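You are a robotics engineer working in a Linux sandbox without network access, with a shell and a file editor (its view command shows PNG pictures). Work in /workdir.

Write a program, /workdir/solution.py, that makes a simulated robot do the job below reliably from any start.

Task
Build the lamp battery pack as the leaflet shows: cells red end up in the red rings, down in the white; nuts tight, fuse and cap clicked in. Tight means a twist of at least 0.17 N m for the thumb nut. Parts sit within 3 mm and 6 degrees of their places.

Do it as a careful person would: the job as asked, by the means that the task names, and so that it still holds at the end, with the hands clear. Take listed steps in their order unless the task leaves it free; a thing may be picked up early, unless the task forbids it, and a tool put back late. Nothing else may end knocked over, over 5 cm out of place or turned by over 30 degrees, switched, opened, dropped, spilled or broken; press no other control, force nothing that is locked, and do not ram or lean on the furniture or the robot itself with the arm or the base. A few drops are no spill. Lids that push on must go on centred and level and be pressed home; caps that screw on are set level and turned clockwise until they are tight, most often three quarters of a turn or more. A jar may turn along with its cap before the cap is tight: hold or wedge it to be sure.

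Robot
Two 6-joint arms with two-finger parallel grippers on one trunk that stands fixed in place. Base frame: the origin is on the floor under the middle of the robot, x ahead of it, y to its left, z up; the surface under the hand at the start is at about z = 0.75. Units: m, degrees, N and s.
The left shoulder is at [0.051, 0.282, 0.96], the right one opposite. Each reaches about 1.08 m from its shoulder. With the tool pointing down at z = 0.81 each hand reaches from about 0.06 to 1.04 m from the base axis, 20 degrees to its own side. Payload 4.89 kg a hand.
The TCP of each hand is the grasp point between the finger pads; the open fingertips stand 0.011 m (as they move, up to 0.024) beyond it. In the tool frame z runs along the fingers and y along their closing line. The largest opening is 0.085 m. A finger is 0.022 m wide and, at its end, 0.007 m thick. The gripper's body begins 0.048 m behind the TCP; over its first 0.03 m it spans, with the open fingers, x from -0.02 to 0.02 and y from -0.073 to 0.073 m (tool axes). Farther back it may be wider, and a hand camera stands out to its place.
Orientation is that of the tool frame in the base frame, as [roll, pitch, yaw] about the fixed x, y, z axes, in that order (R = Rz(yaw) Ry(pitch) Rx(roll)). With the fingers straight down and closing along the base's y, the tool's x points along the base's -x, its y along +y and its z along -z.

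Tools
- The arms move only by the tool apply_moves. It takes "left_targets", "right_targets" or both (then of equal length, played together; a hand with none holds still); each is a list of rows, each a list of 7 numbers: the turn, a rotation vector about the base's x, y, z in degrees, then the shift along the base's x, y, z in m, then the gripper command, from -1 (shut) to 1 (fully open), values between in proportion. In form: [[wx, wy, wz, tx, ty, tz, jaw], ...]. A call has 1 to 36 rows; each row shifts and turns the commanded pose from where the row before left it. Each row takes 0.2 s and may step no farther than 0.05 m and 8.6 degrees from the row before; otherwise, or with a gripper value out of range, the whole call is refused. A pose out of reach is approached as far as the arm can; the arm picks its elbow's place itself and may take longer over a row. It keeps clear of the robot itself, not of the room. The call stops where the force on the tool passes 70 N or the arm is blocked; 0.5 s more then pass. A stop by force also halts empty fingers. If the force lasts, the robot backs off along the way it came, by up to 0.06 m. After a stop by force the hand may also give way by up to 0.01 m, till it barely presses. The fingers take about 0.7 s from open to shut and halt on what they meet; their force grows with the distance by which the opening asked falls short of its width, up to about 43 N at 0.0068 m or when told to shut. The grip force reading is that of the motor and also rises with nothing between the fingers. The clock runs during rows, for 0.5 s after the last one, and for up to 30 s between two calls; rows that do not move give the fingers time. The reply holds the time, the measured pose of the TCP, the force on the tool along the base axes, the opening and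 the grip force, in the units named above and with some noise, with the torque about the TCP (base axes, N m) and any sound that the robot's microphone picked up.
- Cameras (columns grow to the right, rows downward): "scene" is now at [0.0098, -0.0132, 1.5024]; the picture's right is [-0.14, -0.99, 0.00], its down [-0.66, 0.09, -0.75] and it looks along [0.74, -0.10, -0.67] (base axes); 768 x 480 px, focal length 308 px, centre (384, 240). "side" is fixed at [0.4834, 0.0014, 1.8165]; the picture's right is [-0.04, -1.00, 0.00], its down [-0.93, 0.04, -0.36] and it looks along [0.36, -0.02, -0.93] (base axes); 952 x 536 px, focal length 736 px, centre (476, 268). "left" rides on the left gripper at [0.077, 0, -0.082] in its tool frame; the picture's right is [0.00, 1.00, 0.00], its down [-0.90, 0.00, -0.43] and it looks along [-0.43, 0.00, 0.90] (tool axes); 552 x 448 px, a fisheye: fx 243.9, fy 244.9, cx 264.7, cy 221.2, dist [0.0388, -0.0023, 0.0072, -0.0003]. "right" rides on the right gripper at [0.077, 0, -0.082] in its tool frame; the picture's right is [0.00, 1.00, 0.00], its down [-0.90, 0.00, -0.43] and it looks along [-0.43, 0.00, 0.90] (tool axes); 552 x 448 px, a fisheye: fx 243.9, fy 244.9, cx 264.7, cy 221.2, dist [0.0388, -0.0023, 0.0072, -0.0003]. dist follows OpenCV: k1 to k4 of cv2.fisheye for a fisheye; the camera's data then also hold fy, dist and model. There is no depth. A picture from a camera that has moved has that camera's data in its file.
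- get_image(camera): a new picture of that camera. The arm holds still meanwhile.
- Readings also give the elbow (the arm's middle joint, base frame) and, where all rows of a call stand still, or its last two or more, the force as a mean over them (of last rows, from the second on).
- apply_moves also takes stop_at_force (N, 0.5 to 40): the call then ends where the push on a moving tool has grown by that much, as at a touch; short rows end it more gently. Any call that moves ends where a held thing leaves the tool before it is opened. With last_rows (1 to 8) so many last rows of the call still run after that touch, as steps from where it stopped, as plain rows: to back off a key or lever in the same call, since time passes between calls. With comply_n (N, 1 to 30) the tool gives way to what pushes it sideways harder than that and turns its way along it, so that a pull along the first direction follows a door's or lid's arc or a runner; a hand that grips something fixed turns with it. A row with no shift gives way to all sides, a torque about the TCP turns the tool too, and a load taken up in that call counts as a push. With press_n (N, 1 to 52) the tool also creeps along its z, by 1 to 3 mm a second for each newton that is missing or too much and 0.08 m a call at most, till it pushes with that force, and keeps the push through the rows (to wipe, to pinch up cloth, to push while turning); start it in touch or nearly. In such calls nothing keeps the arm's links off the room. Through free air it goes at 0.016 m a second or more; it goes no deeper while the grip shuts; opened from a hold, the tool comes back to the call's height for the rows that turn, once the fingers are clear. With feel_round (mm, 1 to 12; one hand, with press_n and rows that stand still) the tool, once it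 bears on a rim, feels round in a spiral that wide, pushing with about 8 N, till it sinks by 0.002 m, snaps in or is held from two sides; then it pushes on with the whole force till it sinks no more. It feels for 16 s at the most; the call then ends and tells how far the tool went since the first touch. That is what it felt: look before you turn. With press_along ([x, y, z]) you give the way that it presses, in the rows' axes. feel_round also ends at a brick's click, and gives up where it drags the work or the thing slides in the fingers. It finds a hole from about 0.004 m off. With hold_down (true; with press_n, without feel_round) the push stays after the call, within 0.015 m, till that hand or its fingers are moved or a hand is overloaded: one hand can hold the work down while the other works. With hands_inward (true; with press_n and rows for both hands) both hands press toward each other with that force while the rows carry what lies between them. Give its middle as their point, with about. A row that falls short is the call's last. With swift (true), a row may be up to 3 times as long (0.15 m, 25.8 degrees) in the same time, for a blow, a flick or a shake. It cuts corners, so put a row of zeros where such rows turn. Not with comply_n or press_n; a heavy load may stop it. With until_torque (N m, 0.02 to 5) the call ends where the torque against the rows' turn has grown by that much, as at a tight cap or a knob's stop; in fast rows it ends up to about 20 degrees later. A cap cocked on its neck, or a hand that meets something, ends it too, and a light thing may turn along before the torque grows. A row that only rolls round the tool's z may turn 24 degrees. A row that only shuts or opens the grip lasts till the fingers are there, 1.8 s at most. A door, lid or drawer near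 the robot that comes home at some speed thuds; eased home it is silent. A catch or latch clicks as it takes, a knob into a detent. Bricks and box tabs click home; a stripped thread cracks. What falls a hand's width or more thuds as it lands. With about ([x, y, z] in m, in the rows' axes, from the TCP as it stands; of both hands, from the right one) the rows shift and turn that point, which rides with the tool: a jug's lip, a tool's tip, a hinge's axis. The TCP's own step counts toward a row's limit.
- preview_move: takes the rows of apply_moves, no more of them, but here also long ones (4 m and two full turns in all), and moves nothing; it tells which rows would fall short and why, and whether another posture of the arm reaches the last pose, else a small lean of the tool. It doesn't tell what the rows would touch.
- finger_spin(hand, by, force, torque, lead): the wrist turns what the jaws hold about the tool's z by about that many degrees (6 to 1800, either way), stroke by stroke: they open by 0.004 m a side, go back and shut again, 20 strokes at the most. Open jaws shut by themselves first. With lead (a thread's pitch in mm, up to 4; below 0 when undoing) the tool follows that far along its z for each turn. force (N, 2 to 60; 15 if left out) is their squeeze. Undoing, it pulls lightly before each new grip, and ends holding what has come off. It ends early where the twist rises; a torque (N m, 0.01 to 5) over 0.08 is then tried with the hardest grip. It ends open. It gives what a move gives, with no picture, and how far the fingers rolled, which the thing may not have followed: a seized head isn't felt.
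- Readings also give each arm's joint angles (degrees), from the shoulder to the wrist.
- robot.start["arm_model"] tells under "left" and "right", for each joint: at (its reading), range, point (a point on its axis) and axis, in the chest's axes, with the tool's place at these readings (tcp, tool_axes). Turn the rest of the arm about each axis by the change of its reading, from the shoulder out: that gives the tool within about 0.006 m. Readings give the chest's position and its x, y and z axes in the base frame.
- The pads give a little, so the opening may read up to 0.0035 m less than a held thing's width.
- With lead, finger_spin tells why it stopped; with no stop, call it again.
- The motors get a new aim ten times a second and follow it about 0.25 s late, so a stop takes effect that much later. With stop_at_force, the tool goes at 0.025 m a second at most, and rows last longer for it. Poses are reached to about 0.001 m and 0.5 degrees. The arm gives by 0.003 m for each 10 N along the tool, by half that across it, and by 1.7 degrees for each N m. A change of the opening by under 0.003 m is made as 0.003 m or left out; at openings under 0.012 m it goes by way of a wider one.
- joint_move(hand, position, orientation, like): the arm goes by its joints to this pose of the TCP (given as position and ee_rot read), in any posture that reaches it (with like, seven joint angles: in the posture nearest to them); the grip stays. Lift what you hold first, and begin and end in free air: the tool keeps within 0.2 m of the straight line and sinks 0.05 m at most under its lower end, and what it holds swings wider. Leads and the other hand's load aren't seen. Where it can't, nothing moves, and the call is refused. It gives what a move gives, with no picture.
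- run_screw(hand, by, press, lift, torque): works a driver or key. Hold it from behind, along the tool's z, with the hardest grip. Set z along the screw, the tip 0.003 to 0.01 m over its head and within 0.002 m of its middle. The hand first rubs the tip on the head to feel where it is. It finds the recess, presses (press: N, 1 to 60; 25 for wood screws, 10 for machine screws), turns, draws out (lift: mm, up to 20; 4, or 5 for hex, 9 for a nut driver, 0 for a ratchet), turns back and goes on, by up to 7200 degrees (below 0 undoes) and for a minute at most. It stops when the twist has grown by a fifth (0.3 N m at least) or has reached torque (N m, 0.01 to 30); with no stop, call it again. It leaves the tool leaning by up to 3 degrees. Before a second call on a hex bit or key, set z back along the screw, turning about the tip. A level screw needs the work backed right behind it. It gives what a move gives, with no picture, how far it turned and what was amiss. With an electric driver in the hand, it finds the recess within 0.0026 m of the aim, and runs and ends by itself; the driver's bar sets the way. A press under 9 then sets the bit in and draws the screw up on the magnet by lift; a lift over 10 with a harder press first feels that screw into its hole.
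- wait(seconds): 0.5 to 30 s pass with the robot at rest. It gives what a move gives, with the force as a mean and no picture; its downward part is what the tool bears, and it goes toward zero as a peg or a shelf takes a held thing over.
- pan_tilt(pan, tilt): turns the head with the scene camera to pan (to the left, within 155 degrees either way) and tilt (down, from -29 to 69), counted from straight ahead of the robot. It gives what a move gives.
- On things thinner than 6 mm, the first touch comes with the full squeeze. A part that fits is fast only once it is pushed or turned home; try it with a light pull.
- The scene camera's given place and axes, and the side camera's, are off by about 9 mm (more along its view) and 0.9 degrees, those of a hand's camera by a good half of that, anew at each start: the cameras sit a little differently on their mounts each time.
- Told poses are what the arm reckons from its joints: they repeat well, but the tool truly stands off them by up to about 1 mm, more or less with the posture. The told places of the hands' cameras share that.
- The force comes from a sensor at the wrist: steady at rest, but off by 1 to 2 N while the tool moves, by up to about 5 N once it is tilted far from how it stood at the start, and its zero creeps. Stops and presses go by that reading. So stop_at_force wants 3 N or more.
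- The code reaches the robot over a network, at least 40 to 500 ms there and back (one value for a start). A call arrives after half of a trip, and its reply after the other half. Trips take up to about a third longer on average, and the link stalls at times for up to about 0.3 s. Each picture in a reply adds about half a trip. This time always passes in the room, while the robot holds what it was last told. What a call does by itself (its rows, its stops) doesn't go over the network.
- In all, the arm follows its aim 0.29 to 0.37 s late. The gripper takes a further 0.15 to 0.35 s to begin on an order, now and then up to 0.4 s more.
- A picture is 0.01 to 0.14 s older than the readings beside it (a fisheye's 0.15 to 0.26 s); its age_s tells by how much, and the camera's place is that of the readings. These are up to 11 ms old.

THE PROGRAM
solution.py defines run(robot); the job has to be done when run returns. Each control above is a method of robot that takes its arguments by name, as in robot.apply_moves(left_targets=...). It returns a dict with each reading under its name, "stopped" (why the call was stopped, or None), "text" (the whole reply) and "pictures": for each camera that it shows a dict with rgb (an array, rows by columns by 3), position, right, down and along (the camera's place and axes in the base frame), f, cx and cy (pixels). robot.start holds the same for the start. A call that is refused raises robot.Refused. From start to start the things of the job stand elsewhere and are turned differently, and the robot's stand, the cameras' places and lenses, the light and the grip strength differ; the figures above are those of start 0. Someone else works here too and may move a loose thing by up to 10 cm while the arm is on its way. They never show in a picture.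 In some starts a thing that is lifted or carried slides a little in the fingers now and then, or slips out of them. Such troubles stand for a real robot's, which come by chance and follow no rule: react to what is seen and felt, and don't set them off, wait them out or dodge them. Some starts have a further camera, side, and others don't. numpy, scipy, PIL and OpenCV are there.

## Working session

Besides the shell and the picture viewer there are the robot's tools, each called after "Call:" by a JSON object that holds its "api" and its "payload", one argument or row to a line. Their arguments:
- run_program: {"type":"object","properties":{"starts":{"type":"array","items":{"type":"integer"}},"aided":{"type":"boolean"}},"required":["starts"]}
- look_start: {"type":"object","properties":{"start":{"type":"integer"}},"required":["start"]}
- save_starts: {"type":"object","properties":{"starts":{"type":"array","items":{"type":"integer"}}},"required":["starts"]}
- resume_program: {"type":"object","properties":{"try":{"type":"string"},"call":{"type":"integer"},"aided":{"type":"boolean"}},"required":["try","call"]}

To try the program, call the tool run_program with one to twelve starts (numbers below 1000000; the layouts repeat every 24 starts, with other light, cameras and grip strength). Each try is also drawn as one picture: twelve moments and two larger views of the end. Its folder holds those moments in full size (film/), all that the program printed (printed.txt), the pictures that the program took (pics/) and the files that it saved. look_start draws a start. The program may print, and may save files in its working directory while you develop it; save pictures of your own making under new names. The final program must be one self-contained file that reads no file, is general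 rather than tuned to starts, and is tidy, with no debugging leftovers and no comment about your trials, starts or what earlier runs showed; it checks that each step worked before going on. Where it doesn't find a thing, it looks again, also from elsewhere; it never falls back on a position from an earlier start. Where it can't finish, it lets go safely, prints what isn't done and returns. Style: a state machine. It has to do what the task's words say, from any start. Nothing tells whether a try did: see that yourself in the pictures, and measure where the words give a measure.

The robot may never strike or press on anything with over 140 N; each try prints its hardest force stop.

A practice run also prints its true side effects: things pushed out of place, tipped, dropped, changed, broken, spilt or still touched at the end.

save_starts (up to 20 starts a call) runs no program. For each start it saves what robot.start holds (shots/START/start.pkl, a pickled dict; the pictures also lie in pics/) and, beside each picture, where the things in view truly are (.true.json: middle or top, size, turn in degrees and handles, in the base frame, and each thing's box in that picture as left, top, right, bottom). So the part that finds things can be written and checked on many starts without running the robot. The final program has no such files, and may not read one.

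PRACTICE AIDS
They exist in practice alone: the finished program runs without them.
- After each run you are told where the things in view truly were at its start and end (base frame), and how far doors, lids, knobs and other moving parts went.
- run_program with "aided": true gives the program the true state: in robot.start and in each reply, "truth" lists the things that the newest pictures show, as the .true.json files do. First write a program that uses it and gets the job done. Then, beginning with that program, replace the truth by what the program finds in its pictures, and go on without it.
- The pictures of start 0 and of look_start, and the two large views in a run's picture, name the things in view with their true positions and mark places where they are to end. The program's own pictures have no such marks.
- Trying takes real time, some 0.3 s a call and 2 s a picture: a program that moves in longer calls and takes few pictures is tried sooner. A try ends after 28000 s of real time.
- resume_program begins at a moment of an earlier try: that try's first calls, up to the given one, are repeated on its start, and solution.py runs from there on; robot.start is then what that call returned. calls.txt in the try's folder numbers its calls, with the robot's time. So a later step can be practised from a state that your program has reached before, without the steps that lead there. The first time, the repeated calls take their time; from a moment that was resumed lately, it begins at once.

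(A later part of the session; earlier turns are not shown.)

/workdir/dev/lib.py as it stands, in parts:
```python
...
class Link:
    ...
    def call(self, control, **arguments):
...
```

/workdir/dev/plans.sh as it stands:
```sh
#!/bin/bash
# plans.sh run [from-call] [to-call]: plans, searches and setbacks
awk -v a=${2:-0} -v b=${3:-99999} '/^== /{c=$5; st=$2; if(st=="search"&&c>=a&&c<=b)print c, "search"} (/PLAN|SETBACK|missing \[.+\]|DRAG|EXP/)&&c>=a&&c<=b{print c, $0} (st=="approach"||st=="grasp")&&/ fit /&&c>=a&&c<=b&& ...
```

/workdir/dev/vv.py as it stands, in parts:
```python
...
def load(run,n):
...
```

View /tmp/vv.png

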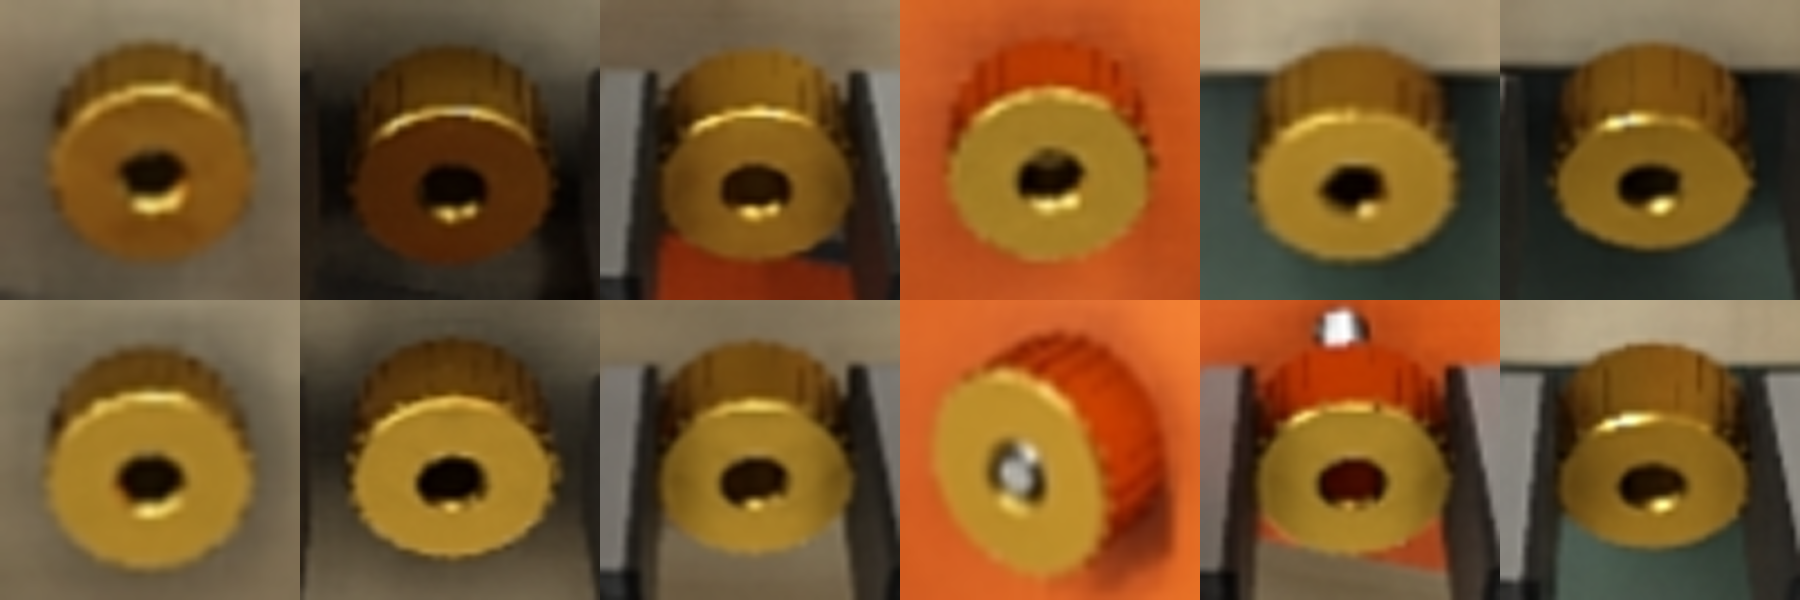

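```bash
cd /workdir && for r in runs/01[0-8]_*; do [ -f $r/dev.log ] && awk -v r=${r#runs/} '/PLAN thumb/{p=1; t0=""} /PLAN socket/{p=0} p&&/(fit|track) thumb/{match($0,/truetilt [0-9]+/); t=substr($0,RSTART+9,RLENGTH-9); if(t0=="")t0=t} p&&/^== insert/{i=1} /^== release/{if(i&&(t0>10||t>10||last~/h[0-3]\./))printf "%s start-tilt %s end-tilt %s %s\n", r,t0,t,last; i=0} i&&/sf/{match($0,/ h[-0-9.]+/); last=substr($0,RSTART,RLENGTH) ($0~/TOUCH/?"T":"")}' $r/dev.log; done
```

```text
012_start2 start-tilt 0 end-tilt 3 
012_start2 start-tilt 0 end-tilt 4 
012_start2 start-tilt 3 end-tilt 1 
012_start2 start-tilt 0 end-tilt 3 
012_start2 start-tilt 0 end-tilt 11 
015_start0 start-tilt 40 end-tilt 1  h5.4
015_start11 start-tilt 90 end-tilt 2  h3.0
015_start15 start-tilt 90 end-tilt 89 T
015_start15 start-tilt 90 end-tilt 91 T
015_start15 start-tilt 90 end-tilt 90 T
015_start15 start-tilt 90 end-tilt 90 T
015_start9 start-tilt 90 end-tilt 1  h6.4T
018_start24 start-tilt 180 end-tilt 180  h3.1
018_start33 start-tilt 90 end-tilt 0  h5.8T
```

```bash
cd /workdir && awk '/PLAN thumb/{n++} n==2' runs/015_start11/dev.log | grep -v "look$\|^stopped\|fit cover" | sed -e "s/{'hand.*1.0}/SPIN/" | cut -c1-170 | sed 's/  */ /g' | awk 'NR==1||/== insert/{p=1} NR==2{p=0} p' | head -24; tail -2 runs/015_start11/printed.txt; grep -n "PLAN thumb" runs/015_start{9,11,15}/dev.log runs/018_start33/dev.log | cut -c1-190 | sed 's/  */ /g'; python3 - <<'E'
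import pickle,glob
for run in ('015_start9','015_start11','015_start15','018_start33','018_start35','018_start24'):
    seen=None
    for f in sorted(glob.glob(f'/workdir/runs/{run}/v00*.pkl')):
        try: d=pickle.load(open(f,'rb'))
        except Exception as e: print(e); break
        for t in d['truth']:
            if 'nut' in t['name'] and t['tilt']>10: seen=t
    print(run,seen)
E
```

```text
 PLAN thumb nut right [-112.9 -423.3 -28.2] -> [ -0.5 -59.6 78. ] seat cost 3.9 tilts [60, 30] camera 180 hold [-13. 0. 16.5]
Setback in verify: the socket cap is not seen in its seat
The pack is complete.
runs/015_start9/dev.log:654: PLAN thumb nut right [-132.9 -60.2 -19.9] -> [-0.3 59.4 77.4] seat cost 2.0 tilts [0, 0] camera -165 hold [ 0. 0. 19.2]
runs/015_start9/dev.log:722: PLAN thumb nut right [ -59.8 -427.1 -27.5] -> [ -0.1 -59.5 77.3] seat cost 3.9 tilts [60, 30] camera -165 hold [-13. 0. 16.5]
runs/015_start11/dev.log:614: PLAN thumb nut right [ -28.9 -323.3 -20.1] -> [ 0.7 59.3 77.1] seat cost 2.1 tilts [0, 0] camera -165 hold [ 0. 0. 19.8]
runs/015_start11/dev.log:681: PLAN thumb nut right [-112.9 -423.3 -28.2] -> [ -0.5 -59.6 78. ] seat cost 3.9 tilts [60, 30] camera 180 hold [-13. 0. 16.5]
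runs/015_start11/dev.log:723: PLAN thumb nut right [ -45.6 -170.3 -15. ] -> [ -0.5 -59.6 78. ] seat cost 4.2 tilts [45, 45] camera 105 hold [15.3 0. 15.3]
runs/015_start15/dev.log:652: PLAN thumb nut right [ -41.6 -400.7 -19.5] -> [ 0.4 -60. 77.3] seat cost 2.0 tilts [0, 0] camera -165 hold [ 0. 0. 19.2]
runs/015_start15/dev.log:740: PLAN thumb nut right [-126.2 -420.2 -25.4] -> [ -4.3 -61.5 78.1] seat cost 4.3 tilts [59, 45] camera -165 hold [-14.4 0. 14.4]
runs/015_start15/dev.log:751: PLAN thumb nut right [-126. -421. -26.3] -> [ -4.3 -61.5 78.1] seat cost 3.8 tilts [52, 37] camera -165 hold [-13.6 0. 15.2]
runs/015_start15/dev.log:898: PLAN thumb nut right [-239.4 58.7 -28.8] -> [ -6.1 -61.7 76.3] seat cost 4.8 tilts [30, 60] camera -165 hold [ 18.8 0. -12.6]
runs/015_start15/dev.log:1045: PLAN thumb nut left [-239.7 58.5 -26.9] -> [ -6.2 -63.8 79.1] seat cost 3.7 tilts [60, 30] camera 150 hold [-12.4 0. 15.4]
runs/015_start15/dev.log:1197: PLAN thumb nut left [-239.6 57.9 -27. ] -> [ -3.9 -63.1 80.4] seat cost 3.7 tilts [60, 30] camera 150 hold [ 12.3 0. -15.3]
runs/015_start15/dev.log:1344: PLAN thumb nut right [-240.2 57.4 -26.8] -> [ -3.5 -62.6 80.1] seat cost 3.5 tilts [60, 30] camera -165 hold [-12.4 0. 15.4]
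runs/015_start15/dev.log:1358: PLAN thumb nut left [-239.6 60. -26.4] -> [ -3.5 -62.6 80.1] seat cost 3.3 tilts [61, 22] camera 150 hold [ 9.6 0. -15.4]
runs/015_start15/dev.log:1372: PLAN thumb nut right [-240.9 57.4 -27.4] -> [ -3.5 -62.6 80.1] seat cost 3.6 tilts [60, 30] camera -165 hold [-12.4 0. 15.4]
runs/015_start15/dev.log:1386: PLAN thumb nut left [-239.6 59.3 -27.5] -> [ -3.5 -62.6 80.1] seat cost 3.4 tilts [58, 22] camera 150 hold [ 11.2 0. -15.4]
runs/015_start15/dev.log:1400: PLAN thumb nut right [-240.9 57.1 -26.7] -> [ -3.5 -62.6 80.1] seat cost 3.5 tilts [60, 30] camera -165 hold [-12.4 0. 15.4]
runs/015_start15/dev.log:1414: PLAN thumb nut left [-240.1 59.9 -26.7] -> [ -3.5 -62.6 80.1] seat cost 3.3 tilts [58, 22] camera 150 hold [ 9.6 0. -15.4]
runs/015_start15/dev.log:1428: PLAN thumb nut right [-241. 57.5 -27.5] -> [ -3.5 -62.6 80.1] seat cost 3.6 tilts [60, 30] camera -165 hold [-12.4 0. 15.4]
runs/015_start15/dev.log:1442: PLAN thumb nut left [-240.3 60.1 -26.5] -> [ -3.5 -62.6 80.1] seat cost 3.3 tilts [60, 22] camera 150 hold [ 9.6 0. -15.4]
runs/015_start15/dev.log:1456: PLAN thumb nut right [-240.7 57.1 -26.9] -> [ -3.5 -62.6 80.1] seat cost 3.5 tilts [60, 30] camera -165 hold [-12.4 0. 15.4]
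runs/015_start15/dev.log:1470: PLAN thumb nut left [-239.8 59.6 -27.2] -> [ -3.5 -62.6 80.1] seat cost 3.3 tilts [56, 22] camera 150 hold [ 11.2 0. -15.4]
runs/015_start15/dev.log:1484: PLAN thumb nut right [-240.5 56.6 -26. ] -> [ -3.5 -62.6 80.1] seat cost 3.4 tilts [60, 30] camera -165 hold [-10.8 0. 15.7]
runs/015_start15/dev.log:1498: PLAN thumb nut left [-240.4 60.1 -26.8] -> [ -3.5 -62.6 80.1] seat cost 3.4 tilts [61, 22] camera 150 hold [ 9.6 0. -15.4]
runs/015_start15/dev.log:1512: PLAN thumb nut right [-240.8 56.9 -26.7] -> [ -3.5 -62.6 80.1] seat cost 3.5 tilts [60, 30] camera -165 hold [-12.4 0. 15.4]
runs/015_start15/dev.log:1526: PLAN thumb nut left [-240.2 60.1 -26.5] -> [ -3.5 -62.6 80.1] seat cost 3.3 tilts [59, 22] camera 150 hold [ 9.6 0. -15.4]
runs/015_start15/dev.log:1540: PLAN thumb nut right [-240.6 57.2 -26.7] -> [ -3.5 -62.6 80.1] seat cost 3.5 tilts [60, 30] camera -165 hold [-12.4 0. 15.4]
runs/015_start15/dev.log:1554: PLAN thumb nut left [-240.3 60.2 -26.6] -> [ -3.5 -62.6 80.1] seat cost 3.3 tilts [58, 22] camera 150 hold [ 9.6 0. -15.4]
runs/015_start15/dev.log:1568: PLAN thumb nut right [-240.9 57.3 -27.2] -> [ -3.5 -62.6 80.1] seat cost 3.6 tilts [60, 30] camera -165 hold [-12.4 0. 15.4]
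runs/015_start15/dev.log:1582: PLAN thumb nut left [-240.9 60. -26.4] -> [ -3.5 -62.6 80.1] seat cost 3.2 tilts [58, 22] camera 150 hold [ 9.6 0. -15.4]
runs/015_start15/dev.log:1596: PLAN thumb nut right [-240.8 57.6 -27.4] -> [ -3.5 -62.6 80.1] seat cost 3.6 tilts [60, 30] camera -165 hold [-12.4 0. 15.4]
runs/018_start33/dev.log:649: PLAN thumb nut right [-132.9 -60.2 -19.8] -> [ 0.8 60.5 77.9] seat cost 2.0 tilts [0, 0] camera -165 hold [ 0. 0. 19.2]
runs/018_start33/dev.log:711: PLAN thumb nut right [ -59.8 -427. -27.4] -> [ 0.9 -58.5 77.7] seat cost 3.7 tilts [60, 30] camera -165 hold [-11.4 0. 16.7]
015_start9 {'name': 'thumb nut', 'centre': [0.78, -0.537, 0.762], 'size': [0.024, 0.024, 0.013], 'yaw': 179.0, 'tilt': 90, 'foot_top_z': [0.745, 0.779]}
015_start11 {'name': 'thumb nut', 'centre': [0.726, -0.584, 0.762], 'size': [0.024, 0.024, 0.013], 'yaw': 0.0, 'tilt': 90, 'foot_top_z': [0.747, 0.776]}
015_start15 {'name': 'thumb nut', 'centre': [0.716, -0.481, 0.762], 'size': [0.024, 0.024, 0.013], 'yaw': 178.0, 'tilt': 90, 'foot_top_z': [0.747, 0.776]}
018_start33 {'name': 'thumb nut', 'centre': [0.78, -0.537, 0.762], 'size': [0.024, 0.024, 0.013], 'yaw': 179.0, 'tilt': 90, 'foot_top_z': [0.745, 0.779]}
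018_start35 {'name': 'thumb nut', 'centre': [0.726, -0.584, 0.762], 'size': [0.024, 0.024, 0.013], 'yaw': 0.0, 'tilt': 90, 'foot_top_z': [0.747, 0.776]}
018_start24 {'name': 'thumb nut', 'centre': [0.783, -0.479, 0.763], 'size': [0.024, 0.024, 0.013], 'yaw': 180.0, 'tilt': 41, 'foot_top_z': [0.75, 0.776]}
```

```bash
cd /workdir && sed -n '723,800p' runs/015_start11/dev.log | grep -v "look$\|^stopped\|fit cover" | sed -e "s/{'hand.*1.0}/SPIN/" | sed 's/  */ /g' | cut -c1-150 | awk '/== insert/{p=1} p' | head -24
```

```text
== insert at call 412 t1195
 track thumb nut met 0.82 [ -0.3 -59.3 108.6] moved [ 0. 0.7 -5.2] [ 0.1 0.2 -0. ] err [-0.3 0.7 -5.4] truetilt 1 yaw -64.0
 fit holder met 0.00 [ 0.7 0.3 -0.8] moved [0. 0. 0.] [0. 0. 0.] err [ 0.7 0.3 -0.3] truetilt 0 yaw -90.0
 414 t1197 r rows2 [ 4.4 -74.7 134.8] F [-0.1 -1.3 0.7] w23.5 h42.5 
 415 t1199 r rows6 {'sf': 5} [ 4.5 -75.5 111.5] F [-0.1 -1.2 0.8] w23.5 h19.2 
 track thumb nut met 0.94 [ 1.1 -60.2 90. ] moved [ 0.3 -0.3 -0.9] [0.2 0.2 0. ] err [ 0.1 0.8 -6. ] truetilt 2 yaw -65.0
 fit holder met 0.00 [ 0.9 0.3 -0.8] moved [0. 0. 0.] [0. 0. 0.] err [ 1. 0.3 -0.3] truetilt 0 yaw -90.0
 417 t1201 r rows2 [ 4.6 -75.8 110.3] F [-0.2 -1.2 1. ] w23.5 h17.1 
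 418 t1204 r rows10 {'sf': 5} [ 4.5 -74.3 96.2] F [-1.2 -3.2 1.7] w23.5 h3.0 
== release at call 418 t1204
 419 t1206 r rows1 [ 4.5 -74.3 96.2] F [ 0.3 -1.4 1.4] w33.7 
 420 t1208 r rows5 [ 4.6 -74.4 126.3] F [ 0.7 -1.3 1.1] w33.7 
== verify at call 420 t1208
 fit holder met 0.00 [ 0.7 0.3 -0.7] moved [0. 0. 0.] [0. 0. 0.] err [-0.2 0.4 -0.2] truetilt 0 yaw -90.0
 fit thumb nut met 1.00 [ 0.7 -59.9 75.8] moved [ 0. -0.3 -0.4] [ 2.3 -0.2 -0. ] err [ 0.7 0.1 -2.2] truetilt 0 yaw -66.0
== choose at call 421 t1208
== tighten at call 421 t1208
 422 t1214 r rows23 [ 0.8 -59.8 123.2] F [ 0.3 -0.3 1. ] w33.7 
 fit holder met 0.30 [ 1.2 1. -0.9] moved [ 0.6 -0. 0. ] [ 0. -0. -0.4] err [ 0.2 1. -0.4] truetilt 0 yaw -90.0
 424 t1216 r rows2 [ 0.9 -58.2 118.8] F [0.1 0. 1.3] w33.7 
 425 t1218 r rows7 {'sf': 5} [ 1.1 -59. 93.7] F [ 0.2 -0.2 1.4] w33.7 
 426 t1284 r rows0 SPIN [ -0.5 -60.5 92.2] F [-0.2 -0.3 1.6] w35.7 ['fingers rolled: 1050.0', 'strokes: 7']
 427 t1285 r rows2 [ -0.3 -60.3 93.3] F [ 0.1 -0.4 1.1] w32.6 
 428 t1348 r rows0 SPIN [ -0.4 -59.5 90.3] F [-0.1 -0.2 0.9] w35.7 ['fingers rolled: 900.0', 'strokes: 6']
```

```bash
cd /workdir && for s in 31 35; do dev/plans.sh 018_start$s 0 | cut -c1-140 | uniq -f1 | awk -v s=$s '/PLAN (fuse|thumb)|SETBACK/{p=1} p' | grep -v "PLAN cell\|search$" | head -24; grep -n "hardest\|passed 70\|blocked" runs/018_start$s/dev.log | awk '{match($0,/stops so far: [0-9]+/); k=substr($0,RSTART,RLENGTH); if(k!=last)print; last=k}' | cut -c1-210 | sed 's/  */ /g'; echo; done
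```

```text
131 !! SETBACK the cell has left the left hand
253 PLAN circuit board left [-89 201 5] -> [0 80 12] seat cost 0 tilts [15, 15] camera 180 hold [-18 0. 39]
274 PLAN fuse left [-70 272 -21] -> [-240. 9 -35. ] rest cost 10 tilts [0, 0] camera 180 hold [0. -22 -4. ]
293 PLAN fuse left [-240 9 -37] -> [-265 9 -37] DRAG cost 0 tilts [0, 0] camera -90 hold [0. -26 -0]
313 PLAN fuse right [-265 7 -34. ] -> [-0 -80. 7] seat cost 6 tilts [60, 30] camera -90 hold [-0. -19 19]
447 PLAN fuse right [8. -70 3] -> [-280. -70 -35. ] rest cost 13 tilts [8, 8] camera -150 hold [-0. -24 -10]
462 PLAN fuse left [-280 -70 -37] -> [-330 -70 -37] DRAG cost 0 tilts [0, 0] camera -150 hold [0 -27. 0. ]
484 PLAN fuse right [-331 -72 -34] -> [1 -79 7] seat cost 6 tilts [60, 30] camera -90 hold [-0. -19 19]
517 PLAN contact plate right [-89 -220. -13] -> [1 0 48. ] seat cost 0 tilts [0, 0] camera -90 hold [0. 3. 25]
539 PLAN cover right [132 -322 13] -> [1 0 26. ] seat cost 1 tilts [7, 8] camera -120 hold [-1 -2 66]
561 PLAN thumb nut left [-225 -250 -30] -> [1 60 77] seat cost 1 tilts [0, 0] camera 165 hold [0. 0. 18]
572 !! SETBACK the thumb nut has left the left hand
585 PLAN thumb nut left [-51 -41 -11] -> [1 60 77] seat cost 2 tilts [15, 15] camera 165 hold [5 0. -19]
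600 PLAN thumb nut right [-54 -378 -20] -> [2 -59 77] seat cost 2 tilts [0, 0] camera -165 hold [0. 0. -19.]
631 PLAN thumb nut left [-52 -41 -9] -> [1. 60 78. ] seat cost 3 tilts [48, 23] camera -120 hold [3 0. 19]
648 PLAN thumb nut left [-54 -41 -9] -> [1. 60 78. ] seat cost 3 tilts [45, 45] camera -105 hold [-10 0. -16]
666 PLAN thumb nut left [-51 -41 -10] -> [-240. 49 -26] rest cost 6 tilts [40, 0] camera 120 hold [-21 0. -1]
671 PLAN thumb nut left [-48 -41 -14] -> [1. 60 78. ] seat cost 7 tilts [40, 53] camera -105 hold [15 0. 19]
673 !! SETBACK no way to fit a thumb nut
633: 367 t862 r rows6 {'press_n': 2} [ 2.2 -85.2 29.3] F [-0.3 -0.5 0.4] w0.0 ['stops so far: 1, the hardest at 70 N', 'stopped in row 5 (right hand): the force on the tool passed its limit at 70 N (the re
646: 374 t873 r rows6 {'press_n': 18} [ 2.1 -85.3 29.4] F [-0.9 -0.3 0.9] w0.0 ['stops so far: 2, the hardest at 70 N', 'stopped in row 4 (right hand): the force on the tool passed its limit at 70 N (the r
726: 424 t962 r rows6 {'press_n': 18} [ 2.3 -85.6 29.9] F [-0.4 -0.1 0.5] w0.0 ['stops so far: 3, the hardest at 70 N', 'stopped in row 4 (right hand): the force on the tool passed its limit at 70 N (the r
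728: 426 t966 r rows6 {'press_n': 50} [ 4.5 -85.2 29.2] F [-1.9 -0.4 4.2] w0.0 ['stops so far: 4, the hardest at 70 N', 'stopped in row 2 (right hand): the force on the tool passed its limit at 70 N (the r
1085:stopped: None keys {'stopped': None, 'stops so far': '4, the hardest at 70 N', 'fingers rolled': 1070.0, 'strokes': 7} torque [0.03, -0.14, 0.03]
1086: 624 t1538 r rows0 {'hand': 'right', 'by': 1800, 'torque': 0.3, 'lead': 1.0} [ 2.2 -59.3 91.8] F [-1. -0.3 0.5] w35.2 ['stops so far: 4, the hardest at 70 N', 'fingers rolled: 1070.0', 'strokes: 7']
1088:stopped: None keys {'stopped': None, 'stops so far': '4, the hardest at 70 N', 'fingers rolled': 900.0, 'strokes': 6} torque [0.01, -0.07, 0.03]
1089: 626 t1604 r rows0 {'hand': 'right', 'by': 1800, 'torque': 0.3, 'lead': 1.0} [ 1.6 -59.4 91.7] F [-0.4 0. -0.3] w35.2 ['stops so far: 4, the hardest at 70 N', 'fingers rolled: 900.0', 'strokes: 6']
1091:stopped: the twist at the wrist rose to the torque asked for keys {'stopped': 'the twist at the wrist rose to the torque asked for', 'stops so far': '4, the hardest at 70 N', 'fingers rolled': 226.0, 'stro
1092: 628 t1642 r rows0 {'hand': 'right', 'by': 1800, 'torque': 0.3, 'lead': 1.0} [ 1.3 -59.3 94.2] F [-0.5 0.3 0.1] w35.6 ['stops so far: 4, the hardest at 70 N', 'fingers rolled: 226.0', 'strokes: 4', '

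304 !! SETBACK the circuit board is not between the fingers
319 PLAN circuit board right [-90 201 4] -> [0 80 12. ] seat cost 1 tilts [15, 15] camera -180 hold [-18 0. 39]
344 PLAN fuse right [-191 30 -34] -> [-0 -80 7. ] seat cost 7 tilts [60, 30] camera -90 hold [-0. -19 19]
390 PLAN fuse right [5 -115 -21] -> [-240. 159 -35. ] rest cost 10 tilts [8, 8] camera -90 hold [-0. -23 7]
394 PLAN fuse right [5 -115 -21] -> [-240. 159 -35. ] rest cost 10 tilts [27, 8] camera -90 hold [-0. -23 -4]
412 PLAN fuse left [-238 159 -37] -> [-240. 199 -35. ] rest cost 10 tilts [0, 0] camera 105 hold [0. 25. 0.]
433 PLAN fuse right [-240 199 -35] -> [0 -80 7] seat cost 7 tilts [60, 30] camera -90 hold [-0. -20 17]
513 PLAN fuse right [7 -68 3] -> [-280. 239 -35. ] rest cost 10 tilts [0, 0] camera 150 hold [-0. -22 -1]
515 PLAN fuse right [7 -67 -0] -> [-280. 239 -35. ] rest cost 13 tilts [0, 0] camera 150 hold [-0. -25 -4]
517 !! SETBACK no way to fit a fuse
804: 480 t1199 r rows6 {'press_n': 18} [ 0.4 -86.3 30.1] F [0.6 0.1 0.1] w0.0 ['stops so far: 1, the hardest at 70 N', 'stopped in row 3 (right hand): the force on the tool passed its limit at 70 N (the rea
```

```bash
cd /workdir && cat > dev/seg.sh <<'E'
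#!/bin/bash
# seg.sh run from to : compact log between two calls
awk -v a=$2 -v b=$3 '/^== /{c=$5} /^  [0-9]+ /{c=$1} c>=a&&c<=b' runs/$1/dev.log | grep -v "look$\|^stopped\|fit cover\|fit holder\|== choose" | sed -e "s/{'hand.*1.0}/SPIN/" -e "s/'stops so far[^']*',\? \?//" -e 's/  */ /g' -e 's/\[ /[/g' -e "s/'//g" -e 's/ t[0-9]* [lr] rows/ r/' -e 's/moved/mv/' -e 's/ at call.*//' -e 's/truetilt/tt/' -e 's/press_n/pn/' -e 's/\[\]//' | cut -c1-${W:-130}
E
chmod +x dev/seg.sh; dev/seg.sh 018_start35 346 382
```

```text
 347 r36 [-201.5 14. 40.7] F [1.5 1.7 0.7] w28.8 
 348 r6 [-202. 14.1 30.6] F [1.3 1.6 0.4] w28.8 
 fit fuse met 0.83 [-191.7 30.4 -35.8] mv [-0. -0.5 -1.3] [-0. 0. 0.4] err [-0.7 -0.2 -0.8] tt 90 yaw 59.0
 fit fuse met 0.82 [-191.8 30.5 -35.5] mv [-0. -0.4 -1. ] [-0.6 1. 0.7] err [-0.7 -0.1 -0.6] tt 90 yaw 59.0
 fit fuse met 0.85 [-191.7 30.6 -35.8] mv [0.1 0.1 -0.3] [0.1 0.7 0.4] err [-0.7 0.1 -0.9] tt 90 yaw 59.0
 fit fuse met 0.88 [-191.6 30.5 -36.3] mv [0.1 0.1 -0.5] [0.1 0.2 -0.2] err [-0.6 -0.1 -1.3] tt 90 yaw 59.0
== grasp
 350 r2 [-201. 14. 29.1] F [0.8 2. 0.4] w28.8 
 351 r12 {sf: 5} [-202.1 14.1 -16.5] F [1.6 1.5 0.3] w28.8 
 fit fuse met 0.88 [-191.3 30.7 -37.1] mv [0.4 0.3 -1.2] [0.1 -0. -0. ] err [-0.3 0.2 -2. ] tt 90 yaw 59.0
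 fit fuse met 0.84 [-191.7 30.3 -35.9] mv [0. -0.1 -0. ] [-0. 0. -0.] err [-0.6 -0.2 -0.9] tt 90 yaw 59.0
 353 r2 [-202. 13.7 -15.8] F [1.8 0.8 -0.2] w28.8 
 354 r3 {sf: 3} [-202.4 13.6 -16.6] F [1.4 1.7 0.2] w28.8 [TOUCH 3]
 355 r1 [-202.5 13.5 -16.3] F [1.8 1.5 1.3] w18.8 
 356 r6 [-202.7 13.5 18.1] F [1.6 0.2 -0.1] w18.8 
== carry
 track fuse met 0.80 [-191.6 31.1 -1.8] mv [0.7 0.5 -0.4] [-0.2 0.1 -0.3] err [0.5 0.5 -1.8] tt 90 yaw 126.0
 358 r36 [-42.4 -102.4 125.9] F [0.9 0.7 -0.6] w18.8 
 359 r10 [0.5 -99.9 53.3] F [0.9 0.6 0. ] w18.8 
== insert
 track fuse met 0.50 [0.7 -80.3 31.4] mv [0.1 0. -1.8] [0. 0. -0.] err [0.7 1.6 -1.6] tt 0 yaw -90.0
 361 r2 [0.5 -99.9 54.1] F [1.4 0.4 0. ] w18.8 h24.9 
 362 r3 {sf: 5} [0.4 -100. 43.1] F [0. 0.2 0.2] w18.8 h13.9 
 track fuse met 0.40 [0.3 -80.4 21.3] mv [0. 0. 0.] [0. 0. -0.] err [0.3 1.6 -0.7] tt 1 yaw -90.0
 364 r2 [0.3 -99.8 41.6] F [0.3 -0.1 0.1] w18.8 h12.3 
 365 r11 {sf: 5} [-0.1 -100.8 36.3] F [-0.1 0.2 0.9] w18.8 h7.0 [TOUCH 8]
 366 r6 {pn: 18} [-0.1 -101.1 36. ] F [-4.2 1.3 18.2] w18.8 h6.7 
 367 r6 {pn: 32} [-0. -102.4 35.2] F [-8.4 -1.6 31. ] w18.8 h5.9 
 368 r6 {pn: 50} [0.7 -105.7 19.3] F [-14.2 -7. 47. ] w18.8 h-10.0 
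 369 r6 {pn: 2} [0.9 -102.7 21.4] F [1. -4. 3.] w18.8 h-7.9 
== release
 370 r1 [0.9 -102.6 21.6] F [1.1 0. -0.6] w29.7 
 371 r5 [0.1 -100.8 48.9] F [0.8 0.6 -0.9] w29.7 
== verify
 fit fuse met 0.19 [0.7 -80.2 9.2] mv [0. -0.1 -1.8] [-0. 0. -0.] err [-5.3 31.8 23.2] tt 124 yaw 90.0
== inspect
 373 r12 [-23.4 -105.5 129.7] F [0.8 1.4 -0.4] w29.7 
 374 r22 [0.2 0.2 160.5] F [0.2 -0.5 -0.1] w84.8 
 376 r29 [-0.2 -70. 121.1] F [1.2 0.8 -0.1] w84.8 
 378 r36 [-0.8 -30.3 132.8] F [1.2 -0.3 -0.4] w84.8 
 379 r31 [-0.6 -0.5 119.9] F [0.3 -0.2 0.9] w84.8 
 fit fuse met 0.00 [0.3 -80.2 10.9] mv [0. 0. 0.] [0. 0. 0.] err [-5.7 31.8 24.9] tt 124 yaw 90.0
 fit circuit board met 0.89 [-0.1 79.5 7.4] mv [-0.4 -0.3 -0.5] [0.3 -0.2 -0. ] err [-0.1 -0.5 -0.6] tt 0 yaw -90.0
 fit cell met 0.60 [-22.1 -36.3 12.6] mv [-1.4 -0.1 0.2] [0.1 3. 0. ] err [-2.1 -0.1 0.6] tt 180 yaw -165.0
 fit cell met 0.71 [-20.3 12.1 12.5] mv [0.4 0.3 0.1] [-0.9 -0.2 0. ] err [-0.3 -1.2 0.5] tt 180 yaw -31.0
 fit cell met 0.66 [21.3 -36.2 13. ] mv [0. 0. 0.6] [0.3 0.5 -0. ] err [0.3 0. 1. ] tt 180 yaw 150.0
 fit cell met 0.72 [21.6 12.5 13. ] mv [0.3 0.8 0.6] [0. 0.1 0. ] err [-0.4 -0.8 1. ] tt 180 yaw -31.0
 fit cell met 0.67 [-21.4 -11.7 13.1] mv [-0.7 0.6 0.6] [1. 1.4 -0. ] err [-0.1 0.2 1.1] tt 0 yaw -118.0
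 fit cell met 0.74 [-21.4 36. 12.8] mv [-0.8 0.3 0.3] [-0.4 0.5 0. ] err [-0.2 -0.9 0.8] tt 0 yaw -54.0
 fit cell met 0.72 [21.6 -12.1 13.6] mv [0.3 0.1 1.2] [0. -1.6 -0. ] err [0.9 -0.1 1.6] tt 0 yaw 67.0
 fit cell met 0.77 [21.1 36. 12.7] mv [-0.2 0.3 0.3] [0.6 -0.2 -0. ] err [0.1 0.3 0.7] tt 0 yaw 50.0
== search
 381 r13 [0.9 -80. 163.8] F [0.6 -0.4 0.2] w84.8 
```

```bash
cd /workdir && cat > dev/fuse.sh <<'E'
#!/bin/bash
for r in "$@"; do [ -f $r/dev.log ] && awk -v r=${r#runs/} -v k="${K:-fuse}" '/PLAN/{p=($0~"PLAN " k)} /^== /{st=$2; if(p&&st=="insert")printf "\n%s ",r; if(p&&st=="press")printf " PRESS"} p&&st=="insert"&&/track/{match($0,/err \[[^]]*\]/); e=substr($0,RSTART+4,RLENGTH-4); gsub(/ +/," ",e); match($0,/met [0-9.]+ \[[^]]*\]/); q=substr($0,RSTART+4,RLENGTH-4)} p&&st=="insert"&&/rows/&&(/TOUCH/||/press_n.: [135]/){match($0,/ h[-0-9.]+/); h=substr($0,RSTART+2,RLENGTH-2); if(/TOUCH/){printf "%s T%s",e,h; e=""} else printf " p%s%s",h,($0~/snap/?"*":"")}' $r/dev.log; done; echo
E
chmod +x dev/fuse.sh; dev/fuse.sh runs/015_* runs/017_* runs/018_* | cut -c1-150; dev/seg.sh 018_start31 327 376
```

```text
015_start0 [-0.5 0.8 -0.1] T6.4 p0.1*
015_start1 [ 0.9 0.5 -2.4] T3.7 p0.4 p-3.3*
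015_start11 [-0.2 2.9 -0.9] T7.8 T7.8 T6.2 p5.4 p-0.9*
015_start12 [ 0.1 -1. -0.9] T4.6 p-1.8*
015_start15 [0.1 1.9 0.3] T6.4 p0.2*
015_start2 [-0.3 0.3 -0.3] T6.8 p0.2*
015_start23 [ 0.9 2. -0.4] T7.7 T8.0 T6.2 p2.9 p-3.7*
015_start38 [ 0.8 -0.8 -0.1] T6.2 p0.4*
015_start7 [ 0. 2.3 -0.7] T7.6 T7.3 T5.4 p2.9 p-2.7*
015_start9 [-0.3 2.7 -1.2] T7.7 T7.4 T5.7 p3.3 p-3.3*
017_start12 [0.6 1.3 0.1] T5.7 p-0.3*
017_start13 [-0.4 0.8 -2. ] T4.7 p3.5 p-2.9*
017_start2 [ 0.4 1.9 -1.2] T7.2 T7.1 T7.1 T7.1 T7.0 T7.0 T5.2 p-0.8*
017_start23 [ 0.2 0.8 -0.1] T6.2 p4.2 p-2.9*
017_start3 [ 1. 2.4 -0.8] T7.8 T7.6 T6.1 p4.0 p-1.7*
017_start4 [ 0.8 3.4 -0.6] T7.4 T7.5 T7.5 T7.5 T7.2 T7.5 T5.5 p2.8 p-1.7*
017_start5 [-0.1 1.2 -0.6] T5.7 p-0.4*
017_start6 [-0.6 0.6 -0.5] T5.7 p0.7*
018_start24 [-0.2 1.8 -0.7] T7.3 T7.1 T5.3 p2.4 p-3.0*
018_start31 [ 0.6 1.5 -0.8] T6.9 p6.4 p5.5 p-7.8 PRESS PRESS PRESS PRESS PRESS PRESS PRESS PRESS PRESS
018_start31 [ 0.9 0. -0.3] T5.7 p3.5 p-1.9*
018_start33 [ 0.6 2.4 -1.1] T7.1 T7.2 T7.1 T7.3 T7.2 T7.3 T4.9 p-1.1*
018_start35 [ 0.3 1.6 -0.7] T7.0 p6.7 p5.9 p-10.0
018_start35 [ 0.6 1.2 -0.7] T7.2 T7.0 p6.6 p3.3 p-5.2 PRESS PRESS PRESS
018_start38 [-0.3 -0.3 -0.3] T5.9 p2.2 p-1.1*
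018_start40 [ 0.2 0.7 -2.1] T4.6 p2.1 p-3.1*
018_start41 [ 1.2 3.2 -0.5] T8.0 T7.9 T5.6 p-0.2*
018_start42 [-0.4 1.4 -1.6] T6.9 p6.5 p-4.0 p-7.6 PRESS PRESS PRESS
018_start42 [-0.2 2.1 -1.6] T6.9 p6.4 p-5.0 p-6.8
018_start42 [-0.2 2.1 -1.1] T7.4 T7.6 T4.9 p-1.0*
018_start43 [-0.3 2.5 -0.8] T7.4 T7.3 T7.3 T7.3 T7.4 T7.1 T5.3 p3.1 p-4.3*
018_start44 [ 0.6 0.9 -0.5] T5.0 p-0.2*
018_start45 [-0.3 1.1 -0.6] T6.3 p5.4 p-1.5*
018_start46 [ 0.4 -0. -0.2] T5.8 p-0.8*
 track fuse met 0.50 [0.4 -79.9 31.7] mv [0. -0. -1.5] [-0.1 -0.1 0. ] err [0.4 1.1 -1.3] tt 1 yaw -90.0
 328 r2 [-0.4 -101.4 53.8] F [0.5 -1.6 0.8] w18.8 h24.2 
 329 r3 {sf: 5} [0.7 -100. 44.1] F [0.5 -1.2 0.7] w18.8 h14.5 
 track fuse met 0.45 [0.6 -79.5 22.2] mv [-0. 0.1 0.2] [0. -0. 0.] err [0.6 1.5 -0.8] tt 1 yaw -90.0
 331 r2 [0.9 -101.9 41.6] F [0.5 -1.1 0.5] w18.8 h12.1 
 332 r11 {sf: 5} [0.1 -101.5 36.4] F [0.7 -1.4 1.5] w18.8 h6.9 [TOUCH 7]
 333 r6 {pn: 18} [0.4 -101.9 35.9] F [-2. -3. 17.6] w18.8 h6.4 
 334 r6 {pn: 32} [0.4 -102. 35. ] F [-7.1 -3. 31.2] w18.8 h5.5 
 335 r6 {pn: 50} [1.2 -102. 21.7] F [-10. -2.1 48.6] w18.8 h-7.8 
 336 r6 {pn: 2} [0.3 -101.2 22.5] F [1.3 -1.5 3.3] w18.8 h-7.0 
== release
 337 r1 [0.3 -101.4 21.4] F [0.2 -1.3 0.6] w28.8 
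 338 r5 [0.2 -101.4 51.1] F [0.3 -1.6 0. ] w28.8 
== verify
 fit fuse met 0.75 [-0.2 -80.9 14.3] mv [-0.5 -0.8 3.3] [0.3 0.6 -0.2] err [-0.2 2.1 -0.7] tt 0 yaw -90.0
== press
 340 r11 [-0.3 -85.6 69.7] F [-0.3 -0.4 -0.1] w0.0 
 342 r3 [0.8 -86.3 53.6] F [-0.4 -0.1 0.1] w0.0 
 343 r9 {sf: 5} [0.9 -85.4 46.3] F [-1. -0.5 1.1] w0.0 [TOUCH 7]
 344 r6 {pn: 18} [1. -85.3 46.1] F [-4.9 -0.8 18. ] w0.0 
 345 r6 {pn: 32} [0.9 -84.6 46.1] F [-6.7 -1. 31.6] w0.0 
 346 r6 {pn: 50} [1.1 -83.6 45.8] F [-10.7 0.1 49.4] w0.0 
 347 r6 {pn: 2} [0.6 -85.8 46.2] F [0.5 -0.1 3. ] w0.0 
 348 r6 [0.7 -85.8 79.9] F [-0.3 -0.1 -0.2] w0.0 
== verify
 fit fuse met 0.83 [0. -79.6 12.7] mv [-0.8 0.3 1.6] [-0. 0.6 -0.8] err [-0. -1.6 5.7] tt 90 yaw 10.0
== press
 350 r8 [1. -85.8 69. ] F [-0.4 0.1 0. ] w0.0 
 352 r2 [0.9 -85.8 54.2] F [-0.4 -0.5 0.2] w0.0 
 353 r10 {sf: 5} [1.2 -86. 36.1] F [-0.4 -0.4 0.7] w0.0 
 354 r6 {pn: 18} [1. -85.9 29.3] F [-3.2 -2.5 18. ] w0.0 
 355 r6 {pn: 32} [1.1 -86. 29.1] F [-7.3 -4. 32. ] w0.0 
 356 r6 {pn: 50} [1.1 -86. 28.9] F [-12.5 -6.9 50.3] w0.0 
 357 r6 {pn: 2} [0.6 -85.8 29.5] F [-0.6 -0.3 2.4] w0.0 
 358 r6 [0.7 -85.8 63.8] F [-0.6 -0.1 -0.5] w0.0 
== verify
 fit fuse met 0.64 [0.1 -79.4 13.3] mv [-1. 0.2 2.3] [-0.1 -0.1 -0. ] err [0.1 -1.4 6.3] tt 90 yaw 12.0
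== press
 360 r8 [0.7 -86.1 68.5] F [-0.5 0.1 0. ] w0.0 
 362 r2 [0.7 -85.4 54.1] F [-0.8 -0.2 0.4] w0.0 
 363 r10 {sf: 5} [0.6 -85.6 36.2] F [-0.9 -0.1 0.1] w0.0 
 364 r6 {pn: 18} [2. -85.4 29. ] F [-5.1 -2.1 18.9] w0.0 
 365 r6 {pn: 32} [2. -85.4 28.8] F [-8. -4.3 31.5] w0.0 
 366 r6 {pn: 50} [2.1 -85.5 28.7] F [-13. -6. 49.4] w0.0 
 367 r6 {pn: 2} [2.2 -85.2 29.3] F [-0.3 -0.5 0.4] w0.0 [stopped in row 5 (right hand): the force on the tool passed its limit at 
 368 r6 [2.4 -85.4 64.2] F [-0.5 -0.1 0. ] w0.0 
== verify
 fit fuse met 0.74 [1.2 -79.2 11. ] mv [0. 0.2 -0.1] [-0. 1.2 -0.5] err [0.1 -2.2 4. ] tt 90 yaw 12.0
== press
 370 r8 [0.5 -85.3 69. ] F [-0.5 -0.1 -0.1] w0.0 
 372 r3 [1.4 -85.4 53.6] F [-0.1 -0.1 0.8] w0.0 
 373 r9 {sf: 5} [1.6 -85.4 36.5] F [-0.8 0. -0.1] w0.0 
 374 r6 {pn: 18} [2.1 -85.3 29.4] F [-0.9 -0.3 0.9] w0.0 [stopped in row 4 (right hand): the force on the tool passed its limit at
 375 r6 {pn: 32} [3.1 -85. 28.8] F [-6. -3. 31.5] w0.0 
 376 r6 {pn: 50} [3.1 -85. 28.6] F [-12.5 -5.4 50.4] w0.0 
```

```bash
cd /workdir && for r in runs/017_* runs/018_*; do awk -v r=${r#runs/} '/PLAN/{p=($0~"PLAN fuse.*seat"); if(p){match($0,/fuse [lr]/); side=substr($0,RSTART+5,1); match($0,/tilts \[[^]]*\]/); tl=substr($0,RSTART+6,RLENGTH-6); n=0}} /^== /{st=$2} p&&st=="grasp"&&/fit fuse/{match($0,/err \[[^]]*\]/); split(substr($0,RSTART+5,RLENGTH-6),e," "); ez=e[3]; match($0,/met [0-9.]+ \[[^]]*\]/); split(substr($0,RSTART+10,RLENGTH-11),q," "); z=q[3]} p&&st=="grasp"&&/sf.: 3/{t=($0~/TOUCH/); match($0,/\} \[[^]]*\]/); split(substr($0,RSTART+3,RLENGTH-4),u," "); tz=u[3]; g=1} p&&g==1&&st=="grasp"&&/rows1 /{match($0,/\[[^]]*\] F \[[^]]*\]/); s=substr($0,RSTART,RLENGTH); gsub(/[][F]/," ",s); split(s,u," "); cz=u[3]; fz=u[6]; g=0} p&&st=="insert"&&/track/&&++n==2{match($0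,/err \[[^]]*\]/); split(substr($0,RSTART+5,RLENGTH-6),e," "); print r,side,tl,"z",z,"zerr",ez,"touch",t,tz,"shut",cz,"F",fz,"yerr",e[2],"zerr",e[3]}' $r/dev.log; done | column -t
```

```text
bash: column: command not found
```

```bash
cd /workdir && cat > dev/fuse2.sh <<'E'
for r in "$@"; do awk -v r=${r#runs/} '/PLAN/{p=($0~"PLAN fuse.*seat"); if(p){match($0,/fuse [lr]/); side=substr($0,RSTART+5,1); match($0,/tilts \[[^]]*\]/); tl=substr($0,RSTART+6,RLENGTH-6); n=0}} /^== /{st=$2} p&&st=="grasp"&&/fit fuse/{match($0,/err \[[^]]*\]/); split(substr($0,RSTART+5,RLENGTH-6),e," "); ez=e[3]; match($0,/met [0-9.]+ \[[^]]*\]/); split(substr($0,RSTART+10,RLENGTH-11),q," "); z=q[3]} p&&st=="grasp"&&/sf.: 3/{t=($0~/TOUCH/); match($0,/\} \[[^]]*\]/); split(substr($0,RSTART+3,RLENGTH-4),u," "); tz=u[3]; g=1} p&&g==1&&st=="grasp"&&/rows1 /{match($0,/\[[^]]*\] F \[[^]]*\]/); s=substr($0,RSTART,RLENGTH); gsub(/[][F]/," ",s); split(s,u," "); cz=u[3]; fz=u[6]; g=0} p&&st=="insert"&&/track/&&++n==2{match($0,/err \[[^]]*\]/); split(substr($0,RSTART+5,RLENGTH-6),e," "); print r,side,tl,"z",z,"zerr",ez,"touch",t,tz,"shut",cz,"F",fz,"yerr",e[2],"zerr",e[3]}' $r/dev.log; done
E
bash dev/fuse2.sh runs/017_* runs/018_*
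```

```text
017_start12 r [60, 30] z -34.3 zerr 0.7 touch 0 -16.8 shut -16.5 F 2.4 yerr 1.3 zerr 0.1
017_start13 r [37, 53] z -23.1 zerr -0.1 touch 1 -10.2 shut -10. F 2.6 yerr 0.8 zerr -2.
017_start2 r [60, 30] z -35.6 zerr -0.6 touch 1 -16.4 shut -16.1 F 1.2 yerr 1.9 zerr -1.2
017_start23 r [60, 30] z -35.7 zerr -0.7 touch 1 -16.4 shut -16.1 F 0.2 yerr 0.8 zerr -0.1
017_start3 r [60, 30] z -34.9 zerr 0.1 touch 1 -16.8 shut -16.5 F 1.7 yerr 2.4 zerr -0.8
017_start4 r [45, 45] z -35.1 zerr -0.1 touch 0 -13.4 shut -12.9 F 4.9 yerr 3.4 zerr -0.6
017_start5 r [56, 30] z -35.3 zerr -0.3 touch 1 -15.3 shut -15. F 0.2 yerr 1.2 zerr -0.6
017_start6 r [60, 30] z -35.6 zerr -0.6 touch 1 -16.6 shut -16.4 F -1.9 yerr 0.6 zerr -0.5
018_start24 r [60, 30] z -23.8 zerr -0.8 touch 0 -5.1 shut -5. F 1.8 yerr 1.8 zerr -0.7
018_start31 r [60, 30] z -35.6 zerr -0.6 touch 1 -17. shut -16.8 F 1.5 yerr 1.5 zerr -0.8
018_start31 r [60, 30] z -35.6 zerr -0.6 touch 1 -17. shut -16.8 F 1.5 yerr 0. zerr -0.3
018_start33 r [52, 38] z -23.8 zerr -0.8 touch 1 -2.5 shut -2.3 F -2.2 yerr 2.4 zerr -1.1
018_start35 r [60, 30] z -35.9 zerr -0.9 touch 1 -16.6 shut -16.3 F 1.3 yerr 1.6 zerr -0.7
018_start35 r [60, 30] z -36. zerr -1. touch 1 -16.7 shut -16.4 F 3.4 yerr 1.2 zerr -0.7
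018_start38 r [60, 30] z -35.2 zerr -0.2 touch 0 -16.5 shut -16.3 F 0.7 yerr -0.3 zerr -0.3
018_start40 r [45, 45] z -22.9 zerr 0.1 touch 1 -0.7 shut -0.3 F 2. yerr 0.7 zerr -2.1
018_start41 r [45, 45] z -35. zerr 0. touch 1 -11.1 shut -11. F -0.4 yerr 3.2 zerr -0.5
018_start42 r [60, 30] z -35.7 zerr -0.7 touch 0 -16.9 shut -16.6 F -0.6 yerr 1.4 zerr -1.6
018_start42 r [60, 30] z -36. zerr -1. touch 1 -16.8 shut -16.4 F -2.2 yerr 2.1 zerr -1.6
018_start42 r [53, 38] z -35.8 zerr -0.8 touch 1 -15.2 shut -14.8 F -1.9 yerr 2.1 zerr -1.1
018_start43 r [60, 30] z -35.3 zerr -0.3 touch 1 -16.3 shut -16. F 1.1 yerr 2.5 zerr -0.8
018_start44 r [60, 30] z -35.3 zerr -0.3 touch 1 -16.1 shut -15.9 F 3. yerr 0.9 zerr -0.5
018_start45 r [60, 30] z -36. zerr -1. touch 1 -16.4 shut -16.1 F 4.6 yerr 1.1 zerr -0.6
018_start46 r [45, 45] z -35. zerr 0. touch 1 -12.9 shut -12.8 F 0.2 yerr -0. zerr -0.2
```

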